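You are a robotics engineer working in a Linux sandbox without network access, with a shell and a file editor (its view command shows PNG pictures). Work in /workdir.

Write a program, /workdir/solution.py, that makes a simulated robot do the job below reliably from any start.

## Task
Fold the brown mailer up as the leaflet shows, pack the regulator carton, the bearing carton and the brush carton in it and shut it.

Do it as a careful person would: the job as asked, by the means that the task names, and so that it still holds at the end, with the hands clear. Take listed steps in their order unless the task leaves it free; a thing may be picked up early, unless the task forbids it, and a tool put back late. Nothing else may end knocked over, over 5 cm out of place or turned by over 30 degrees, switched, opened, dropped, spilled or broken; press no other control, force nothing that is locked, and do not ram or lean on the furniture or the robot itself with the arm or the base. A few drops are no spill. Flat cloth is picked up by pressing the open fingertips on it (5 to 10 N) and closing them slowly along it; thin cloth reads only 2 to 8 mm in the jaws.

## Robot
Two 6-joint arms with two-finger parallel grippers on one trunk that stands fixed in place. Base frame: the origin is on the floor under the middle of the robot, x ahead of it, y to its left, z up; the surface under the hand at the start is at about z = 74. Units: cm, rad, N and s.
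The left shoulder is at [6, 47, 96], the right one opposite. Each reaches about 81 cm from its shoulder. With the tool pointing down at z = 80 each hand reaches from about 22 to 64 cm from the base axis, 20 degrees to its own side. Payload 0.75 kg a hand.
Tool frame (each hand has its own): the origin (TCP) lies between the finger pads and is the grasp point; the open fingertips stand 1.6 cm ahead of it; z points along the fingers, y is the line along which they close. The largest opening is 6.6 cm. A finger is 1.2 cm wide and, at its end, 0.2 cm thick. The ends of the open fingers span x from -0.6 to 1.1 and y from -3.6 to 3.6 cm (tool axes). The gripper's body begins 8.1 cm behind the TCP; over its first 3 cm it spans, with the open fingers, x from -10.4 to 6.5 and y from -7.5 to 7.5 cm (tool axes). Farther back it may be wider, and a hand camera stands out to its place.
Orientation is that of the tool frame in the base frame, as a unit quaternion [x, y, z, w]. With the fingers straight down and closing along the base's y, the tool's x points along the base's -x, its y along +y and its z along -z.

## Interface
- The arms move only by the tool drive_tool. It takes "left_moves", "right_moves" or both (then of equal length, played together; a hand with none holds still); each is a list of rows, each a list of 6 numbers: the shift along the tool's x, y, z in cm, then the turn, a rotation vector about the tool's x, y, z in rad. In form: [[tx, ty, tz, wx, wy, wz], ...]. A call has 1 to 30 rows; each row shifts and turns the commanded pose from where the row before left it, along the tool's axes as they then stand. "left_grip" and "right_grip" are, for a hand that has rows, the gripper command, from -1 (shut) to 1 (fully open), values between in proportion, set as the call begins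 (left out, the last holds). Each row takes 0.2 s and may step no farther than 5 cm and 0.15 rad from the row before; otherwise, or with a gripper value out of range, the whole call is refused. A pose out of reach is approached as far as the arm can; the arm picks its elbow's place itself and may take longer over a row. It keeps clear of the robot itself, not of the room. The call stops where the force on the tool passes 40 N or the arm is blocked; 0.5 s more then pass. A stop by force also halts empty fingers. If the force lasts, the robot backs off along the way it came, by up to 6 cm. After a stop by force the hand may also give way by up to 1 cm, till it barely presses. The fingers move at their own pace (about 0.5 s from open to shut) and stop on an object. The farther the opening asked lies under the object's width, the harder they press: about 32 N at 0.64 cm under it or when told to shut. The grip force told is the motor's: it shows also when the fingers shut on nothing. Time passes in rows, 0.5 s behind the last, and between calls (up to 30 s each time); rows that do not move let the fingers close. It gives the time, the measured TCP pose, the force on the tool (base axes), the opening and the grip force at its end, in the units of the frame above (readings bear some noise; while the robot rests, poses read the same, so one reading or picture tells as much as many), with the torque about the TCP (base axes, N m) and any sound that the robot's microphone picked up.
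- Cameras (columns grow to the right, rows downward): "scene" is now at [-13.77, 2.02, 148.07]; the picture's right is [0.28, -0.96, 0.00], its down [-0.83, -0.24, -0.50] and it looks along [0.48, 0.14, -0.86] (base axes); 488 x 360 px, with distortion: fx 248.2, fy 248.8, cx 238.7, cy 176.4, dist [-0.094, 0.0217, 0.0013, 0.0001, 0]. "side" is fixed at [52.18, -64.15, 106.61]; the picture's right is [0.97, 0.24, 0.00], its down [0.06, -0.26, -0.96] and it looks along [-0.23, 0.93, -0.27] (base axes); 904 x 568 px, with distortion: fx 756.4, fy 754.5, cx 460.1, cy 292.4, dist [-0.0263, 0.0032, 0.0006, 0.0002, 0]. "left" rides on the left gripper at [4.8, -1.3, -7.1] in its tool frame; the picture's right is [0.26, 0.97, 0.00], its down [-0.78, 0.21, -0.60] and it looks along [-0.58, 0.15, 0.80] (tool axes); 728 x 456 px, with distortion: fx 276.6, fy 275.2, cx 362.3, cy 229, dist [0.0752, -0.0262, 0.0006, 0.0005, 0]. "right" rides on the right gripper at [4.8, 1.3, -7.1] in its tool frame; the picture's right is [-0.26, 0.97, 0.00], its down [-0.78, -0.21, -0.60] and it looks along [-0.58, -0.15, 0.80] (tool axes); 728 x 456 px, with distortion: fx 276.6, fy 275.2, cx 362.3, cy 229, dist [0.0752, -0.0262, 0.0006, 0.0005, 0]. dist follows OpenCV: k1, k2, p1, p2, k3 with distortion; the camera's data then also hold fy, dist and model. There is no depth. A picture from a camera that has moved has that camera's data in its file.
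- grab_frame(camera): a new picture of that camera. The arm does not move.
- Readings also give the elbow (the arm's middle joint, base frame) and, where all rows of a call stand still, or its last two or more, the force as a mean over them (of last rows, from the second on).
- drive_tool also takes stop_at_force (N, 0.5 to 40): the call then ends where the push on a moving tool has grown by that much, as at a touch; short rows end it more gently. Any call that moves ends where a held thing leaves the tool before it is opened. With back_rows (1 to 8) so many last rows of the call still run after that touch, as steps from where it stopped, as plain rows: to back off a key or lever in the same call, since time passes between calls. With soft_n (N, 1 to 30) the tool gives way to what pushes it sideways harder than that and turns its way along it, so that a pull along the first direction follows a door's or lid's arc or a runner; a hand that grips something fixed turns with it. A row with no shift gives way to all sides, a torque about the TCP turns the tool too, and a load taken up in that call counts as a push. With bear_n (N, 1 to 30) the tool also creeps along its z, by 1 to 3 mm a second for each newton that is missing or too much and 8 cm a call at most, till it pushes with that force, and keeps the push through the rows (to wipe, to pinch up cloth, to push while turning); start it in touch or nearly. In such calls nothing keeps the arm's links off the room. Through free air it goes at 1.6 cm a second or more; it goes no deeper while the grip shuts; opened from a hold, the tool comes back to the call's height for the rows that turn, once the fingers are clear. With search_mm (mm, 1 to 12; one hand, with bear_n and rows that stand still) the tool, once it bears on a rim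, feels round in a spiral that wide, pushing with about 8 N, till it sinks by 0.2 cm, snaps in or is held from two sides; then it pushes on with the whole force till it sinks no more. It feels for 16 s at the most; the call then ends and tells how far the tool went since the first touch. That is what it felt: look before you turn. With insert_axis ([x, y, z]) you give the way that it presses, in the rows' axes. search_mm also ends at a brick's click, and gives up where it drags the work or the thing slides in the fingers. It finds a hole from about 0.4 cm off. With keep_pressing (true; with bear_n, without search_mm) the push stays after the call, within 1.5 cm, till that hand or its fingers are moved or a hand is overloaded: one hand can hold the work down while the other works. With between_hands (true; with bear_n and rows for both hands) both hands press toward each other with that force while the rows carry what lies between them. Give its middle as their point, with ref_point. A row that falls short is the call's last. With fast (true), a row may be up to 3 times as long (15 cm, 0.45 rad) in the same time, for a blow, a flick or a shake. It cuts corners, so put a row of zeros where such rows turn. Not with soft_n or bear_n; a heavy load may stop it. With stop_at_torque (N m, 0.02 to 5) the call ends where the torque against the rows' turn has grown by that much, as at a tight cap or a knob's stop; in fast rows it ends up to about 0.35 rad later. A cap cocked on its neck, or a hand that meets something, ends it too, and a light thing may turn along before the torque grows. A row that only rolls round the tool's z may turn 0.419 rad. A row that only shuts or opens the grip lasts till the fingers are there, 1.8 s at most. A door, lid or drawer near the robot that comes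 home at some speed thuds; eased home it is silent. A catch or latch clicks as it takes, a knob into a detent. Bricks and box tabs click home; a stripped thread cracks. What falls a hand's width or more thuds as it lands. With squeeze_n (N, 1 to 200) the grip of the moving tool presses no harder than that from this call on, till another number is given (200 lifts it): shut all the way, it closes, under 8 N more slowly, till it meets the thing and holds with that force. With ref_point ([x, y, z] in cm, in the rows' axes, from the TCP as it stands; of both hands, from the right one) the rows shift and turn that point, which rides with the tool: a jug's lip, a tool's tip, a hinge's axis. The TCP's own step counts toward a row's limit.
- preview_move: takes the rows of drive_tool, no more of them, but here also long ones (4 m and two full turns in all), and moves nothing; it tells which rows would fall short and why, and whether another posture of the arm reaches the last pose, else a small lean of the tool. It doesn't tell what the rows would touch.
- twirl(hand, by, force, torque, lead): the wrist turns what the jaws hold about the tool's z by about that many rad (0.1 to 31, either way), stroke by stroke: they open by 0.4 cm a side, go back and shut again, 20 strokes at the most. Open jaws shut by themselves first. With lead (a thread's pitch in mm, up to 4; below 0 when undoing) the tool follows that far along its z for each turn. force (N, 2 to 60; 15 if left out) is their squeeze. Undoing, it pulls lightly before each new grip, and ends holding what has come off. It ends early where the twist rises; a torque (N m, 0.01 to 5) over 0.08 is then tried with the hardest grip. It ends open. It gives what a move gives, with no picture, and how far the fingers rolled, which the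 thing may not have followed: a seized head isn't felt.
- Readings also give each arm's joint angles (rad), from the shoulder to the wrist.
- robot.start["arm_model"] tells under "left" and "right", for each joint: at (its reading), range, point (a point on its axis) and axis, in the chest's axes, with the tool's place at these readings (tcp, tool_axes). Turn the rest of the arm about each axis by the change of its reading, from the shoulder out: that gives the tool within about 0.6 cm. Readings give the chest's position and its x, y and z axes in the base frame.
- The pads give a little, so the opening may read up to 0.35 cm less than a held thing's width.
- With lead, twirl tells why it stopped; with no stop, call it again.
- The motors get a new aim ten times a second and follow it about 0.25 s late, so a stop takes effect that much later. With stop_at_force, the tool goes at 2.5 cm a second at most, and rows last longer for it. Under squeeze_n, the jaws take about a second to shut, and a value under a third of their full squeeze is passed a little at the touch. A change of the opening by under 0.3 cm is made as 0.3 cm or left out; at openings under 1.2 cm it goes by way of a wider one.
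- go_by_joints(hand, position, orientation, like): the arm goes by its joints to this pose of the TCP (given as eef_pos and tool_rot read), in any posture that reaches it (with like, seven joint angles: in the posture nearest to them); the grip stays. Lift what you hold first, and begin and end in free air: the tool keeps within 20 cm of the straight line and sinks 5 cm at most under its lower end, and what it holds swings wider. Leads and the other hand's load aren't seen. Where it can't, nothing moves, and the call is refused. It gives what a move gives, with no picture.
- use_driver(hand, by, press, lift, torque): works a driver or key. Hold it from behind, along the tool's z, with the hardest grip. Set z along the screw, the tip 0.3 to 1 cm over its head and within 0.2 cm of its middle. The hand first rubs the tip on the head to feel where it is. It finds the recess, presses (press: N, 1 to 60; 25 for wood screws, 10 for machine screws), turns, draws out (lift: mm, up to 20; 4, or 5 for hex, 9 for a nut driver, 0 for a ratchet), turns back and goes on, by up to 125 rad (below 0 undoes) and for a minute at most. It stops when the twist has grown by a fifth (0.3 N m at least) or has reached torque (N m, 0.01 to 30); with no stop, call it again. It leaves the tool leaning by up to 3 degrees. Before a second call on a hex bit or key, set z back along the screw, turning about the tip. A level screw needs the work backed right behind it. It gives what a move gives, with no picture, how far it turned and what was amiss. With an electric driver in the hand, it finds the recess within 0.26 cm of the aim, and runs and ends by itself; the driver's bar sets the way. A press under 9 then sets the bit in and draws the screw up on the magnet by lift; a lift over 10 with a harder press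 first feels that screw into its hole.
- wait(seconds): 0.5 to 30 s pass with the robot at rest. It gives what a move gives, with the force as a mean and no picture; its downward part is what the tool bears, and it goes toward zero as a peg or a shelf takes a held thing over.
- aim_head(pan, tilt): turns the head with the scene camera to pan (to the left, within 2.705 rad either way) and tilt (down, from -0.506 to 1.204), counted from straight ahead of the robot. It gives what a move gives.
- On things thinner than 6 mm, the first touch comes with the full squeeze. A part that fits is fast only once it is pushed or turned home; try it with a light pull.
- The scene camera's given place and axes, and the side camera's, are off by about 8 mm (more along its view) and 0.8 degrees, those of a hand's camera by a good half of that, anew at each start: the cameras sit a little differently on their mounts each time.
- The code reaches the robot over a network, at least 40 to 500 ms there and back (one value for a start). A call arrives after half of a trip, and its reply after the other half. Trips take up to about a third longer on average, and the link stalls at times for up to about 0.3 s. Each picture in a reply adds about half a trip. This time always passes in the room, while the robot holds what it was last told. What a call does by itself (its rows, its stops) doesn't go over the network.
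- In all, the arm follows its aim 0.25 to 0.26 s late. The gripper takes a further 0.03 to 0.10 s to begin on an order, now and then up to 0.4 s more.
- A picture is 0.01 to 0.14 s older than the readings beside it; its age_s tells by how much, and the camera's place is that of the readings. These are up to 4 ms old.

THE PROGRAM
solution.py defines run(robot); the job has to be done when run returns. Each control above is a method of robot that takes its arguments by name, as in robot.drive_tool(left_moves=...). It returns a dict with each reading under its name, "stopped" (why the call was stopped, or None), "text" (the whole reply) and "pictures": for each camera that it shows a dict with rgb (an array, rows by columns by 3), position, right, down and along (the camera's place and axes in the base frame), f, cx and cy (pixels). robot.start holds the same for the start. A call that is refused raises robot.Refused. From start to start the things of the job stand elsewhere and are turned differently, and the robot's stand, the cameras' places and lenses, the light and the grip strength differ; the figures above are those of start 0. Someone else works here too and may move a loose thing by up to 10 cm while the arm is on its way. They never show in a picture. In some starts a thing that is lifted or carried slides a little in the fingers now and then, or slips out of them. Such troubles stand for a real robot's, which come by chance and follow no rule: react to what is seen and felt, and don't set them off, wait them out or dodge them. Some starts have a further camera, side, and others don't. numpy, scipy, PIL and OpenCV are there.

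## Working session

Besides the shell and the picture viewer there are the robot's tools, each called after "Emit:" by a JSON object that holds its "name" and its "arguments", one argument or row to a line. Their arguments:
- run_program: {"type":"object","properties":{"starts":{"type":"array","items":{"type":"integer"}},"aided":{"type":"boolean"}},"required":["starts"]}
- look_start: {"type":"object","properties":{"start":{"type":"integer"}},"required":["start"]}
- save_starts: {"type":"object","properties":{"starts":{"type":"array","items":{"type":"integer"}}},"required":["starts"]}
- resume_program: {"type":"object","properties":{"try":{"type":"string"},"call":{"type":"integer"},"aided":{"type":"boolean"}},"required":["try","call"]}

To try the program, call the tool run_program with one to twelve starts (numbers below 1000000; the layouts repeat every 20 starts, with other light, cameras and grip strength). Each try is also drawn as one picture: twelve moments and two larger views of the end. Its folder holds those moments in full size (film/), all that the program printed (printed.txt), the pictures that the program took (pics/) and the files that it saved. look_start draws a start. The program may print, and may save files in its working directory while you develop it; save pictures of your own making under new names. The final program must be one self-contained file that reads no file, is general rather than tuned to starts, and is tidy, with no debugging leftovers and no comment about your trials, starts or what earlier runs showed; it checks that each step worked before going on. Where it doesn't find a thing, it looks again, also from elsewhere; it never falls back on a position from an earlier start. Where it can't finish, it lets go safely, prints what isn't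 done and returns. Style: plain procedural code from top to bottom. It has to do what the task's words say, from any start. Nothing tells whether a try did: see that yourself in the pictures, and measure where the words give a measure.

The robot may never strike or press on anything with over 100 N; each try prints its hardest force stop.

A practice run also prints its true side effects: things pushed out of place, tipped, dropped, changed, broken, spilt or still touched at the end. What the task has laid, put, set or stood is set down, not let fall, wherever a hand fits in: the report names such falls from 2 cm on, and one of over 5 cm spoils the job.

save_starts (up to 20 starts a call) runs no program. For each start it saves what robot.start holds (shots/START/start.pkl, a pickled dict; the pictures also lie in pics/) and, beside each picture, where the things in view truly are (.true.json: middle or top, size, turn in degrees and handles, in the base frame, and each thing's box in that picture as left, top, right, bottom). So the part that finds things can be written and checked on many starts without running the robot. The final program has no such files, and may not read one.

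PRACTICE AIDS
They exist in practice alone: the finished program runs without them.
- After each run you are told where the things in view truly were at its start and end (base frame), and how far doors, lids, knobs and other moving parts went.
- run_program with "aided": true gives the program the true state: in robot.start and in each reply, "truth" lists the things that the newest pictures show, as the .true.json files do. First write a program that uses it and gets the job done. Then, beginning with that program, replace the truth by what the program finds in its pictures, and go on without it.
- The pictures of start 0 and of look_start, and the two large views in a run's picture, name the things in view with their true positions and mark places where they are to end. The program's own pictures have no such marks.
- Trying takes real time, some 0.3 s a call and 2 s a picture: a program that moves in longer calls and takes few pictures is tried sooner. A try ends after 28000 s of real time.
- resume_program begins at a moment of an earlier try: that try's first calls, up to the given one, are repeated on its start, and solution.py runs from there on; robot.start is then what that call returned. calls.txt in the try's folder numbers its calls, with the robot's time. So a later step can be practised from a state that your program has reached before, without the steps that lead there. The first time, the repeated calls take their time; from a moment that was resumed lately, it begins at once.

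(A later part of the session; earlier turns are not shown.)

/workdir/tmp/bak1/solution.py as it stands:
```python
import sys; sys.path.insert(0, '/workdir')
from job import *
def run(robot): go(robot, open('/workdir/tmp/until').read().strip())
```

```bash
cd /workdir; ls; wc -l mailer.py; cat solution.py; cat devrun.py; cat trial.py | head -50
```

```text
__pycache__
dev.py
devrun.py
dry.py
dry2.py
first.py
geo.py
job.py
kin.py
lg.py
mailer.py
matplotlib_free.py
mot.py
mot0.py
old
pack.py
pics
plan.py
redry.py
runs
shots
show.py
sm.sh
solution.py
start0
steps.py
tmp
tools_mont.py
trial.py
views.py
vis.py
vis0.py
1997 mailer.py
import sys
sys.path.insert(0, '/workdir')
import devrun
def run(robot):
    devrun.run(robot)
"""Logging wrapper round mailer.py for practice runs."""
import sys, pickle, glob, re, traceback, cv2, numpy as np
sys.path.insert(0, '/workdir')
import mailer as M
from mailer import S
D = dict(calls=0, T={}, views=0, prev={}, last=None, file=None, time=0)
def note(*a):
    print(re.sub(r' +', ' ', ' '.join(str(np.round(x, 2) if isinstance(x, (np.ndarray, float)) else x) for x in a)).replace('[ ', '[').replace(' ]', ']'), file=D['file'], flush=True)
class Spy:
    def __init__(s, robot): s.robot, s.Refused, s.start = robot, robot.Refused, robot.start; s.see(robot.start)
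    def see(s, r):
        if 'truth' in r: D['T'].update({t['name'].replace('brown mailer', '').strip(): t for t in r['truth']})
        D['time'] = r.get('time', D['time']); return r
    def __getattr__(s, name):
        def call(**a):
            try: r = getattr(s.robot, name)(**a)
            except s.Refused as e: note('REFUSED', where(), str(e)[:200]); raise
            D['calls'] += 1; return s.see(r)
        return call
def where(skip=('move', 'drive', 'goto', 'descend', 'press', 'lift_off', 'pinch', 'track', 'sight', 'locate', 'reconsider', 'shoot', '<lambda>', '<genexpr>', 'spy')):
    fs = [f for f in traceback.extract_stack() if f.filename.endswith('mailer.py')]; top = [f for f in fs if f.name not in skip] or fs
    return f'{top[-1].name}:{top[-1].lineno}' if top else ''
def changes(all_=False):
    T = D['T']; out = ''
    if '' not in T: return ''
    m = T['']; p = [*m['centre'], m['yaw'], m['tilt']]
    if all_ or D['last'] is None or (np.abs(np.subtract(p, D['last'])) > (0.25, 0.25, 0.25, 0.9, 1.5)).any(): D['last'] = p; out = f'@{p[0]},{p[1]},{p[2]} {p[3]:.0f}/{p[4]:.0f} '
    for n, t in T.items():
        k = ''.join(w[0] for w in n.split())
        if 'now' in t and (abs(t['now'] - D['prev'].get(k, 0)) > 1.9 or all_ and abs(t['now']) > 1.5): D['prev'][k] = t['now']; out += f"{k}={t['now']:.0f} "
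        if n.endswith(' carton') and np.abs(np.subtract(t['centre'], D['prev'].get(n, t['centre']))).max() > 0.4: out += f"{n[:3]}{t['centre']}{t['yaw']:.0f}/{t.get('tilt', 0):.0f} "; D['prev'][n] = t['centre']
        if n.endswith(' carton'): D['prev'].setdefault(n, t['centre'])
    return out
def wrap(name):
    def deco(f):
        g = getattr(M, name); setattr(M, name, lambda *a, **k: f(g, *a, **k))
    return deco
def save(pic, tag, draw):
    D['views'] += 1; im = pic['rgb'][:, :, ::-1].copy(); draw(im, M.lens(pic)[0]); cv2.putText(im, f"{D['views']} {tag} call {D['calls']}", (5, 20), 0, 0.6, (255, 255, 255), 2); cv2.imwrite(f"view_{D['views']:03d}.jpg", im)
    return D['views']
def dump(pic, *extra):
    pickle.dump(({k: v for k, v in pic.items() if k not in ('edge', 'bench', 'card', 'label', *M.CARTONS)}, {k: S[k] for k in ('place', 'angles', 'estimate', 'covariance', 'offset', 'aim')}, D['T'], *extra), open(f"view_{D['views'] + 1:03d}.pkl", 'wb'))
def mailer_lines(im, project):
    for k in M.PANELS: cv2.polylines(im, [(project(M.rim_points(k, S['place'], S['angles'])) * 4).round().astype(np.int32)], True, (255, 255, 0), 1, cv2.LINE_AA, 2)
def instrument():
    @wrap('move')
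    def _(f, h, path, *a, **k):
        n = D['calls']; goal = path[-1][0]; ok = f(h, path, *a, **k); r = S['reading']; B = M.rz(S['place'][2])
        extra = [l[:130] for l in r['text'].split('\n') if not re.match(r'stops so far|left_|right_|chest|head|time|(left|right) joints', l)]
        note(D['calls'], where(), h[0], M.local_tip(h).round(1), 'e', ((M.tip(h)[0] - goal) @ B).round(1), 'F', (r[h + '_contact_force'] @ B).round(0).astype(int), 'w', M.width(h), *(('M', (r[h + '_moment'] @ B)[:2]) if 'straddle' in where() else ()), changes(), *extra, *([] if ok else ['STOP']))
        for c in D.get('watch', ()): cv2.imwrite(f"w_{D['calls']:03d}_{c}.jpg", M.shoot(c)['rgb'][..., ::-1])
        return ok
    @wrap('locate')
    def _(f, pic, loose, *a):
        dump(pic, loose, *a); ok = f(pic, loose, *a); T = D['T'].get(''); p = S['place'] * (1, 1, 57.3)
        note('  view', save(pic, pic['camera'], mailer_lines), where(), pic['camera'], '' if ok else 'REJECTED', f"wrong={100 * M.misfit(pic, M.lens(pic)[0], S['place'], S['angles']):.1f}", p, *[f"{k}={S['angles'][k]:.1f}" for k in loose], *(('err', p - M.vec(*T['centre'][:2], T['yaw'])) if T else ()), changes())
        return ok
    @wrap('reconsider')
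    def _(f, pic, doubts):
        if not doubts: return False
        project, old = M.lens(pic)[0], dict(S['angles'])
        def agree(a):
            i = M.silhouette(project, S['place'], a, pic['card'].shape) > 0; return pic['card'][i].sum() - pic['bench'][i].sum()
        base = agree(old); changed = f(pic, doubts)
        note('  doubts', *([save(pic, 'doubt', mailer_lines)] if 'wing' in str(doubts) else []), where(), [round(float(100 * (agree({**old, **d}) / base - 1)), 1) for d in doubts], *(('CHANGED', {k: v for k, v in S['angles'].items() if v != old[k]}) if changed else ()))
        return changed
    @wrap('find_mailer')
    def _(f, pic, span):
        got = f(pic, span); note('  find_mailer', where(), float(got[0]), got[1] is not None and got[1] * (1, 1, 57.3)); return got
    @wrap('find_carton')
    def _(f, pic, kind, near):
        dump(pic, kind, near); score, spot = f(pic, kind, near); T = D['T'].get(kind + ' carton')
        draw = lambda im, project: spot is None or cv2.polylines(im, [(cv2.convexHull(project(M.cuboid(kind, spot)).astype(np.float32)) * 4).astype(np.int32)], True, (0, 0, 255), 1, cv2.LINE_AA, 2)
        note('  view', save(pic, kind, draw), where(), pic['camera'], kind, float(score), spot is not None and spot * (1, 1, 57.3), 'true', T and (T['centre'], T['yaw'])); return score, spot
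    @wrap('seen_in_tray')
    def _(f, h, kind):
        shoot = M.shoot; M.shoot = lambda c: (lambda p: (dump(p), save(p, 'tray', mailer_lines), p)[2])(shoot(c))
        try: area = f(h, kind)
        finally: M.shoot = shoot
        note('  view', D['views'], 'in tray', kind, float(area), changes()); return area
    @wrap('pick')
    def _(f, kind, job):
        note('  pick', kind, *[f'{k}={job[k]}' for k in ('hand', 'lean', 'mount', 'tilt')], job.get('goal')); ok = f(kind, job)
        if not ok: note('PICK FAILED')
        return ok
    @wrap('put')
    def _(f, *a):
        ok = f(*a)
        if not ok: note('CARTON LOST')
        return ok
def mark(n):
    note('MARK', n, M.STEPS[n - 1][0], '| call', D['calls'], 't', D['time'], changes(True))
    pickle.dump(({k: v for k, v in S.items() if k != 'robot'}, {k: v for k, v in D.items() if k != 'file'}), open(f'mk_{n:02d}.pkl', 'wb'))
def resume(robot):
    key = lambda r: np.r_[r['left_eef_pos'], r['right_eef_pos']]; best = (0.6, None)
    for f in sorted(glob.glob('/workdir/runs/*/mk_*.pkl'), reverse=True):
        s, d = pickle.load(open(f, 'rb')); off = abs(key(s['reading']) - key(robot.start)).max()
        if abs(d['time'] - robot.start['time']) < 2 and off < best[0] - 0.005: best = off, f, s, d
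    S.update(best[2]); D.update(best[3]); note('resumed', best[1]); return int(best[1][-6:-4])
def run(robot, until=99, then=None):
    D['file'] = open('log.txt', 'w'); instrument(); robot = Spy(robot); M.begin(robot)
    first = resume(robot) if robot.start['time'] > 1 else 0
    try:
        for n in range(first, min(until, len(M.STEPS))): M.STEPS[n][1](); mark(n + 1)
        if then: then()
    except Exception as e:
        note('FAILED', [(f.name, f.lineno) for f in traceback.extract_tb(e.__traceback__)][1:], repr(e)[:200]); M.let_go()
import sys
sys.path.insert(0, '/workdir')
import devrun, numpy as np
from devrun import note, D
import mailer as M
from mailer import *
def st(tag, h='left'):
    T = D['T']; note('   ', tag, 't', D['time'], T['']['centre'], T['']['yaw'], T['']['tilt'], 'fw', T['front wall']['now'], 'tip', M.local_tip(h), 'w', M.width(h), 'ff', S['reading'][h + '_finger_force'], 'M', S['reading'][h + '_moment'])
def exp():
    h = 'left'
    for N, tilt, sq, spare in ((17, 2.2, 13, 1.0), (17, 2.8, 13, 1.0), (17, 2.2, 13, 0.42), (22, 2.6, 15, 0.42)):
        M.glance(h, {'back': 8, 'lid': 3, 'tuck': 10, 'front': 12})
        if S['angles']['front'] > 9: return
        edge, out, length, mount, aside = EDGES['front']
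        M.goto(h, at(edge - 3 * out + 7 * UP, leaning(out, 0, mount, aside)), OPEN)
        R = leaning(out, tilt, mount, aside); p = edge + spare * out + across(R, out) * OPEN / 2
        M.descend(h, at(p, R), (3, 1.9, 1.0), OPEN)
        M.move(h, [at(p + 0.1 * UP, R, -4 * UP)], step=0.45)
        M.press(h, -N * UP); st('press')
        M.move(h, [aim(h)] * 3, SHUT, squeeze_n=sq); st(f'sq{sq}')
        level, span = local_tip(h), M.width(h); edge = edge + out * ((level - edge) @ out + span / 2)
        hinge = edge - length * out + level[2] * UP
        M.move(h, [at(*swung((level, R), hinge, np.cross(out, UP), a), -N * UP - 3 * out) for a in range(4, 49, 4)]); st('a48')
        M.move(h, [aim(h)[:2]] * 2 + [lifted(aim(h), 2.5), at(p + 6 * UP, R)], OPEN, free=True, squeeze_n=200); st('up')
def run(robot): devrun.run(robot, 0, exp)
```

```bash
cd /workdir; sed -n 1,520p mailer.py
```

```text
"""Fold a mailer up from its flat blank, pack three cartons in it and shut it.

Units are cm, N and degrees; joint angles and yaws are in rad.
A pose is (fingertip, rotation) or (fingertip, rotation, force that the hand is to exert).
A place on the bench is (x, y, yaw). The mailer's own frame has its origin on the bench under the
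middle of the base, with u to the right, v toward the lid and z up.
"""
import re
from itertools import product

import cv2
import numpy as np
from scipy.ndimage import map_coordinates
from scipy.optimize import least_squares, minimize
from scipy.spatial import cKDTree
from scipy.spatial.transform import Rotation

S = {}  # What is known about the robot and the bench; begin() lists the entries.


class Stuck(Exception):
    """A step cannot be done."""


# ---------------------------------------------------------------- vectors

U, V, UP = np.eye(3)


def vec(*values):
    return np.array(values, float)


def unit(v):
    return v / np.linalg.norm(v)


def cos(a):
    return np.cos(np.radians(a))


def sin(a):
    return np.sin(np.radians(a))


def turn(axis, a):
    return Rotation.from_rotvec(np.radians(a) * unit(axis)).as_matrix()


def ry(rad):
    c, s = np.cos(rad), np.sin(rad)
    return np.array([[c, 0, s], [0, 1, 0], [-s, 0, c]])


def rz(rad):
    c, s = np.cos(rad), np.sin(rad)
    return np.array([[c, -s, 0], [s, c, 0], [0, 0, 1]])


def rotation_between(a, b):
    return Rotation.from_matrix(a.T @ b).as_rotvec()


# ---------------------------------------------------------------- the arms' kinematics

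SIDE = {'left': -1.0, 'right': 1.0}
OTHER = {'left': 'right', 'right': 'left'}
UPPER_ARM, ELBOW_BEND, FOREARM, HAND, FINGERTIP = 30.594, 0.1974, 30.0, 19.97, 1.6
Q_LOW = vec(-3.05, -1.81, 0.035, -3.05, -1.83, -3.05)
Q_HIGH = vec(3.05, 1.221, 3.10, 3.05, 2.19, 3.05)
STIFFNESS = vec(80, 280, 300, 40, 130, 20)  # N m per rad
SLACK = vec(0.002, 0.010, 0.009, 0.005, 0.006, 0.004)  # how far friction holds each joint back
OPEN, SHUT = 6.6, 0.0
TABLE = 74.0


def shoulder(h):
    return vec(6, -47 * SIDE[h], 96)


def links(h, q):
    """The elbow, the wrist, and the axes of the shoulder, the forearm and the tool."""
    base = rz(SIDE[h] * q[0])
    elbow = shoulder(h) + base @ ry(q[1] + ELBOW_BEND)[:, 2] * UPPER_ARM
    fore = base @ ry(q[1] + q[2]) @ rz(SIDE[h] * q[3])
    return elbow, elbow + fore[:, 2] * FOREARM, base, fore, fore @ ry(q[4]) @ rz(SIDE[h] * q[5])


def tcp_at(h, q):
    _, wrist, _, _, R = links(h, q)
    return wrist + R[:, 2] * HAND, R


def tip_at(h, q):
    p, R = tcp_at(h, q)
    return p + FINGERTIP * R[:, 2], R


def jacobian(h, q, p):
    elbow, wrist, base, fore, R = links(h, q)
    axes = vec(SIDE[h] * UP, base[:, 1], base[:, 1], SIDE[h] * fore[:, 2], fore[:, 1], SIDE[h] * R[:, 2])
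    return np.cross(axes, p - vec(shoulder(h), shoulder(h), elbow, wrist, wrist, wrist)).T


def joints_for(h, pose, near=None):
    """Elbow-up joint angles for a pose, whatever the joints' limits; None if it is too far."""
    p, R = pose[:2]
    d = p - R[:, 2] * (HAND + FINGERTIP) - shoulder(h)
    bearing, out, far = np.arctan2(d[1], d[0]), np.hypot(d[0], d[1]), np.linalg.norm(d)
    if far > UPPER_ARM + FOREARM - 0.02:
        return None
    upper = np.arctan2(out, d[2]) - np.arccos((UPPER_ARM ** 2 + far ** 2 - FOREARM ** 2) / (2 * UPPER_ARM * far))
    fore = np.arctan2(out - UPPER_ARM * np.sin(upper), d[2] - UPPER_ARM * np.cos(upper))
    M = (rz(bearing) @ ry(fore)).T @ R
    postures = [vec(SIDE[h] * bearing, upper - ELBOW_BEND, fore - upper + ELBOW_BEND,
                    SIDE[h] * np.arctan2(k * M[1, 2], k * M[0, 2]), k * np.arccos(np.clip(M[2, 2], -1, 1)),
                    SIDE[h] * np.arctan2(k * M[2, 1], -k * M[2, 0])) for k in (1, -1)]
    return postures[0] if near is None else min(postures, key=lambda q: abs(q - near).sum())


def solve(h, pose, near=None):
    """Joint angles within the limits for a pose; the tool may lean a little to get there."""
    low, high = Q_LOW + S['offset'][h] + 0.02, Q_HIGH + S['offset'][h] - 0.02
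    q = joints_for(h, pose, near)
    if q is not None and (q > low).all() and (q < high).all() and (near is None or abs(q - near).max() < 1):
        return q

    def miss(q):
        p, R = tip_at(h, q)
        return np.r_[p - pose[0], 2 * rotation_between(R, pose[1])]

    closer = joints_for(h, (pose[0] + 4 * unit(shoulder(h) - pose[0]), pose[1]))
    for guess in [g for g in (near, q, closer) if g is not None][:1]:
        fit = least_squares(miss, np.clip(guess, low, high), bounds=(low, high))
        if np.linalg.norm(fit.fun) < 0.36:
            return fit.x
    raise Stuck(f'the {h} hand cannot reach {pose[0].round(1)}')


def reaches(h, pose, spare=1.5):
    """Whether a pose lies well within the arm's reach, with the wrist bent."""
    q = joints_for(h, pose)
    return (q is not None and (q > Q_LOW + 0.1).all() and (q < Q_HIGH - 0.08).all() and q[4] > 0.28
            and np.linalg.norm(links(h, q)[1] - shoulder(h)) < UPPER_ARM + FOREARM - spare)


# ---------------------------------------------------------------- moving the arms

def read_pose(h):
    return vec(*S['reading'][h + '_eef_pos']), Rotation.from_quat(S['reading'][h + '_tool_rot']).as_matrix()


def width(h):
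    return S['reading'][h + '_grip_width']


def pinches_card(h):
    return 0.05 < width(h) < 0.6


def joints(h):
    """The true joint angles: the readings and the offsets that the cameras have shown."""
    q = vec(*S['reading'][h + '_joint angles'])[[0, 1, 3, 4, 5, 6]]
    p = tcp_at(h, q)[0]
    return q + np.linalg.pinv(jacobian(h, q, p), 0.05) @ (read_pose(h)[0] - p) + S['offset'][h]


def tip(h):
    return tip_at(h, joints(h))


def aim(h):
    return (*tip_at(h, S['aim'][h]), S['push'][h])


def force_of(pose):
    return pose[2] if len(pose) > 2 else np.zeros(3)


def between(a, b, share):
    R = a[1] @ Rotation.from_rotvec(rotation_between(a[1], b[1]) * share).as_matrix()
    return a[0] + (b[0] - a[0]) * share, R, force_of(a) + (force_of(b) - force_of(a)) * share


def lifted(pose, up, back=0):
    return pose[0] + UP * up - pose[1][:, 2] * back, pose[1]


def take_stock(h):
    """Go on from where the hand is, as the robot does after a stop."""
    S['aim'][h], S['command'][h] = joints(h), read_pose(h)
    S['lead'][h], S['push'][h] = np.zeros(6), np.zeros(3)


def fill_in(h, path, step):
    """One pose for each row along a path."""
    poses = [aim(h)]
    for goal in path:
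        start = poses[-1]
        shift = np.linalg.norm(goal[0] - start[0]) / step
        load = np.linalg.norm((force_of(goal) - force_of(start)) * (1, 1, 0.5)) / 7
        twist = np.linalg.norm(rotation_between(start[1], goal[1])) / 0.105
        count = int(np.ceil(max(1, shift + load, twist)))
        poses += [between(start, goal, (i + 1) / count) for i in range(count)]
    return poses[1:]


def plan_rows(h, poses):
    """(joints, lead, command, force) for now and for each row that leads through these poses.

    The command runs ahead of the joints' friction and bends their springs by the force wanted.
    """
    plan = [(S['aim'][h], S['lead'][h], S['command'][h], S['push'][h])]
    for pose in poses:
        before, lead, last, _ = plan[-1]
        q = solve(h, pose, before)
        lead = np.clip(lead + 4 * (q - before), -SLACK, SLACK)
        flex = jacobian(h, q, pose[0]).T @ pose[2] / 100 / STIFFNESS
        command = tcp_at(h, q + lead + flex - S['offset'][h])
        count = 1 + int(max(np.linalg.norm(command[0] - last[0]) / 4.9,
                            np.linalg.norm(rotation_between(last[1], command[1])) / 0.147))
        plan += [(q, lead, between(last, command, (i + 1) / count)[:2], pose[2]) for i in range(count)]
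    return plan


def drive(h, commands, options):
    """Send one call through these commanded poses, and tell why it ended early, if it did."""
    rows = [np.r_[a[1].T @ (b[0] - a[0]), rotation_between(a[1], b[1])].round(5).tolist()
            for a, b in zip(commands, commands[1:])]
    reply = S['robot'].drive_tool(**{h + '_moves': rows}, **options)
    S['reading'] = reply
    S['clicks'] += reply['text'].count('click')
    return reply['text'] if reply['stopped'] or 'short by' in reply['text'] else None


def move(h, path, jaws=None, step=3.0, free=False, **options):
    """Move along a list of poses, by step cm a row, and tell whether the hand got through.

    jaws is the opening to take. A move that ends in free air also learns how far the arm sags.
    """
    plan = plan_rows(h, fill_in(h, path, step))
    if jaws is not None:
        options[h + '_grip'] = min(1.0, 2 * jaws / OPEN - 1)
    for first in range(0, len(plan) - 1, 30):
        part = plan[first:first + 31]
        try:
            stop = drive(h, [row[2] for row in part], options)
        except S['robot'].Refused:
            return False
        if stop:
            take_stock(h)
            row = re.search(r'in row (\d+).*held thing left', stop)
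            if row:
                rest = [(*tip_at(h, q), force) for q, _, _, force in plan[first + int(row[1]):]]
                return move(h, rest, jaws, step, free, **options)
            if 'force on the tool' in stop and S['push'][OTHER[h]].any():
                hold = aim(OTHER[h])
                take_stock(OTHER[h])
                move(OTHER[h], [hold], step=0.5)
            return False
        S['aim'][h], S['lead'][h], S['command'][h], S['push'][h] = part[-1]
    if free:
        S['command'][h] = between(S['command'][h], tcp_at(h, joints(h) - S['offset'][h] + S['lead'][h]), 0.7)[:2]
    return True


def swing(h, a, b, stride=0.11):
    """The poses on the straight way from one set of joint angles to another."""
    return [tip_at(h, q) for q in np.linspace(a, b, 2 + int(abs(b - a).max() / stride))[1:]]


def goto(h, pose, jaws=None):
    move(h, swing(h, S['aim'][h], solve(h, pose)) + [pose[:2]], jaws, step=4.0, free=True)


def descend(h, pose, heights, jaws=None):
    for height in heights:
        move(h, [lifted(pose, height)], jaws, step=1.0, free=True)


def track(h, path, step=0.8):
    """Follow a path pose by pose, and make up for how far the hand lags."""
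    extra = np.zeros(3)
    for p, R, _ in path:
        move(h, [(p + extra, R)], step=step)
        extra = extra + 0.8 * (p - tip(h)[0])
        extra *= 2 / max(2, np.linalg.norm(extra))


def press(h, force):
    """Press with a force from where the fingers are."""
    S['aim'][h], S['lead'][h] = joints(h), np.zeros(6)
    move(h, [(*tip(h), force)])


def lift_off(h, height):
    move(h, [tip(h), lifted(tip(h), height)], free=True)


def pinch(h, pose, rows=5):
    move(h, [pose] * rows, SHUT)
    return pinches_card(h)


# ---------------------------------------------------------------- the tool's attitudes

def tool(h, yaw, tilt, roll=0):
    """Fingers tilted from the vertical so that they point in from the hand's own side of the mailer."""
    s = SIDE[h]
    z = -vec(s * cos(yaw) * sin(tilt), sin(yaw) * sin(tilt), cos(tilt))
    x = vec(s * sin(yaw), -cos(yaw), 0)
    return np.column_stack([x, np.cross(z, x), z]) @ rz(np.radians(-s * roll))


def leaning(out, tilt, mount, aside=0):
    """Fingers that close along out and lean toward it, the gripper's bulky side toward mount."""
    z = -(out * sin(tilt) + UP * cos(tilt))
    x = np.cross(UP, out)
    x = -x * np.sign(x @ mount)
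    return turn(np.cross(UP, -x), aside) @ np.column_stack([x, np.cross(z, x), z])


def pointing(back, mount):
    """Fingers that point away from back, the gripper's bulky side toward mount."""
    z = -unit(back)
    x = -unit(mount - z * (mount @ z))
    return np.column_stack([x, np.cross(z, x), z])


def across(R, out):
    """The direction from the finger that lies toward out to the other one."""
    return -R[:, 1] * np.sign(R[:, 1] @ out)


def swung(pose, hinge, axis, a):
    M = turn(axis, a)
    return hinge + M @ (pose[0] - hinge), M @ pose[1]


# ---------------------------------------------------------------- the mailer and the cartons

CARTONS = {'regulator': (8.5, 5.2, 2.0), 'bearing': (4.6, 4.6, 1.7), 'brush': (6.2, 3.6, 1.6)}
MID_CARD = 0.15
WALL_V, TUCK_V = 5.65, 23.51  # the hinges of the front and back walls, and of the tuck flap


def draw_blank():
    """Each panel's parent, a point of its hinge, the way from there into it, and its outline."""
    def whole(half):
        return half + [(-u, v) for u, v in half[::-1]]

    panels = {
        'base': (None, (0, 0), (0, 1), whole([(8.82, -5.65), (8.82, 5.65)])),
        'front': ('base', (0, -5.65), (0, -1),
                  whole([(8.5, -5.65), (8.5, -12.55), (1.05, -12.55), (0.7, -11.8), (0.1, -11.5)])),
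        'back': ('base', (0, 5.65), (0, 1), whole([(8.5, 5.65), (8.5, 12.55)])),
        'lid': ('back', (0, 12.55), (0, 1), whole([(7.7, 12.55), (7.7, 23.51)])),
        'tuck': ('lid', (0, 23.51), (0, 1),
                 whole([(7.26, 23.51), (7.26, 27.4), (7.08, 28.3), (6.6, 29.05), (5.9, 29.55), (5.0, 29.72)]))}
    ear = [(8.5, 5.83), (13.8, 5.83), (13.8, 10.73), (11.35, 12.13), (8.5, 12.3)]
    wing = [(7.7, 12.7), (9.62, 13.23), (11.24, 14.37), (12.63, 15.88), (13.72, 17.49), (13.71, 20.69), (7.7, 22.8)]
    for h, s in SIDE.items():
        for name, parent, outline in (
                ('front_ear', 'front', [(u, -v) for u, v in ear]), ('back_ear', 'back', ear), ('wing', 'lid', wing),
                ('outer', 'base', [(8.82, -5.78), (15.72, -5.78), (15.72, 5.78), (8.82, 5.78)]),
                ('top', h + '_outer', [(15.72, -5.45), (16.4, -5.45), (16.4, 5.45), (15.72, 5.45)]),
                ('inner', h + '_top', [(16.4, -5.4), (23.18, -5.1), (23.18, 5.1), (16.4, 5.4)])):
            panels[f'{h}_{name}'] = parent, (s * outline[0][0], 0), (s, 0), [(s * u, v) for u, v in outline]
    return panels


def trace_rim(outline):
    """Points along an outline, the way that it runs there, and which of them are off the corners."""
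    corner = vec(*outline)
    side = np.roll(corner, -1, 0) - corner
    sense = np.sign((corner[:, 0] * side[:, 1] - corner[:, 1] * side[:, 0]).sum())
    rows = vec(*[(*(p + d * t), MID_CARD, *(d / n * sense), 0, min(t, 1 - t) * n > 0.25)
                 for p, d, n in zip(corner, side, np.linalg.norm(side, axis=1))
                 for t in np.arange(0, 1, 1 / np.ceil(n / 0.5))])
    return rows[:, :3], rows[:, 3:6], rows[:, 6] > 0


PANELS = draw_blank()
RIMS = {name: trace_rim(panel[3]) for name, panel in PANELS.items()}
LID_PANELS = ('back', 'lid', 'tuck', 'left_wing', 'right_wing', 'left_back_ear', 'right_back_ear')


def side_angles(h, outer, top, inner):
    return {h + '_outer': outer, h + '_top': top, h + '_inner': inner}


def locked_side(h):
    return {**side_angles(h, 90, 90, 90), h + '_front_ear': 90, h + '_back_ear': 90, 'front': 90}


TRAY = {**locked_side('left'), **locked_side('right'), 'back': 90}


def folded(name, angles):
    """The rotation and shift that take a panel from the flat blank to where these folds put it."""
    parent, hinge, out, _ = PANELS[name]
    if parent is None:
        return np.eye(3), np.zeros(3)
    R0, t0 = folded(parent, angles)
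    hinge = vec(*hinge, MID_CARD)
    R = turn(vec(out[1], -out[0], 0), angles.get(name, 0))
    return R0 @ R, R0 @ (hinge - R @ hinge) + t0


def placed(name, place, angles):
    R, t = folded(name, angles)
    return rz(place[2]) @ R, rz(place[2]) @ t + vec(*place[:2], TABLE)


def rim_points(name, place, angles):
    R, t = placed(name, place, angles)
    return RIMS[name][0] @ R.T + t


def at(p, R, force=(0, 0, 0)):
    """A pose that is given in the mailer's frame."""
    B = rz(S['place'][2])
    return vec(*S['place'][:2], TABLE) + B @ p, B @ R, B @ force


def local_pose(h):
    (p, R), B = tip(h), rz(S['place'][2])
    return (p - vec(*S['place'][:2], TABLE)) @ B, B.T @ R


def local_tip(h):
    return local_pose(h)[0]


def cuboid(kind, spot):
    corners = vec(*product((-0.5, 0.5), (-0.5, 0.5), (0, 1))) * CARTONS[kind]
    return corners @ rz(spot[2]).T + vec(*spot[:2], TABLE)


# ---------------------------------------------------------------- reading pictures

# The estimate has 33 numbers: the mailer's place, then each camera's errors. These are the offsets of
# the arm's six joints (for a hand's camera), and the shift and turn of the camera on its mount.
ERRORS_OF = {'left': slice(3, 15), 'right': slice(15, 27), 'scene': slice(27, 33)}
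HAND_SPREAD = [0.015, 0.02, 0.02, 0.04, 0.04, 0.05] + [0.35] * 3 + [0.009] * 3
FIRST_SPREAD = vec(3, 3, 0.1, *HAND_SPREAD * 2, *[0.9] * 3, *[0.015] * 3)
GRID = np.stack([*np.meshgrid(np.arange(-5, 95, 0.5), np.arange(-65, 85, 0.5), indexing='ij'),
                 np.full((200, 300), TABLE)], -1)


def colours(rgb):
    """Sort the pixels by their colour against the bench's, and give a map for finding card edges."""
    f = cv2.GaussianBlur(rgb.astype(np.float32), (0, 0), 0.7) + 4
    red, yellow, light = np.log(f[..., 0] / f[..., 1]), np.log(f[..., 1] / f[..., 2]), f[..., 1]
    green = (abs(red - yellow + 0.38) < 0.11) & (abs(red + yellow + 0.08) < 0.3) & (light > 70)
    red0, yellow0, light0 = [np.median(c[green]) if green.sum() > 300 else usual
                             for c, usual in ((red, -0.23), (yellow, 0.15), (light, 130))]
    red, yellow, lit = red - red0, yellow - yellow0, light > 0.36 * light0
    return {'edge': f[..., 0] - np.exp(red0 + 0.185) * light,
            'bench': lit & (abs(red) < 0.12) & (abs(yellow) < 0.11),
            'card': lit & (red > 0.27) & (red < 0.6) & (yellow > 0.02) & (yellow < 0.36),
            'label': (light > 1.25 * light0) & (red > 0.08) & (red < 0.3) & (yellow < 0.02) & (yellow > -0.3),
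            'regulator': (yellow < -0.3) & (red < 0.1) & (f[..., 2] > 0.45 * light0),
            'bearing': lit & (yellow > 0.42) & (red > 0.1),
            'brush': (light > 0.3 * light0) & (red < -0.14) & (yellow > -0.02)}


def shoot(camera):
    picture = S['robot'].grab_frame(camera=camera)['pictures'][camera]
    q = joints(camera) - S['offset'][camera] if camera in SIDE else None
    return {**picture, **colours(picture['rgb']), 'camera': camera, 'q': q}


def lens(pic, errors=None):
    """A function that takes points to the picture's pixels, and the camera's true position."""
    camera = pic['camera']
    errors = S['estimate'][ERRORS_OF[camera]] if errors is None else errors
    eye = pic['position']
    mount = axes = np.column_stack([pic['right'], pic['down'], pic['along']])
    if camera in SIDE:
        (p0, R0), (p, mount) = tcp_at(camera, pic['q']), tcp_at(camera, pic['q'] + errors[:6])
        eye, axes = p + mount @ R0.T @ (eye - p0), mount @ R0.T @ axes
    eye, axes = eye + mount @ errors[-6:-3], Rotation.from_rotvec(mount @ errors[-3:]).as_matrix() @ axes
    k1, k2, p1, p2, k3 = pic['dist']

    def project(points):
        seen = (points - eye) @ axes
        depth = np.maximum(seen[..., 2], 0.5)
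        x, y = seen[..., 0] / depth, seen[..., 1] / depth
        r = np.minimum(x * x + y * y, 2.9)
        gain, within = 1 + r * (k1 + r * (k2 + r * k3)), r < 2.9
        column = x * gain + within * (2 * p1 * x * y + p2 * (r + 2 * x * x))
        row = y * gain + within * (p1 * (r + 2 * y * y) + 2 * p2 * x * y)
        return np.stack([pic['f'] * column + pic['cx'], pic['fy'] * row + pic['cy']], -1)

    return project, eye


def sample(image, pixels, outside=0.0):
    return map_coordinates(image.astype(np.float32), [pixels[..., 1], pixels[..., 0]], order=1, cval=outside)


def plan_view(pic, image, height=0):
    """A picture's content on the grid of the bench."""
    return sample(image, lens(pic)[0](GRID + height * UP))


def cell_of(points):
    return (points[..., 1::-1] - GRID[0, 0, 1::-1]) * 2


def value_at(points, chart):
    return sample(chart, cell_of(points))


def disc(cells):
    return cv2.getStructuringElement(cv2.MORPH_ELLIPSE, (cells, cells))


def silhouette(project, place, angles, shape):
```

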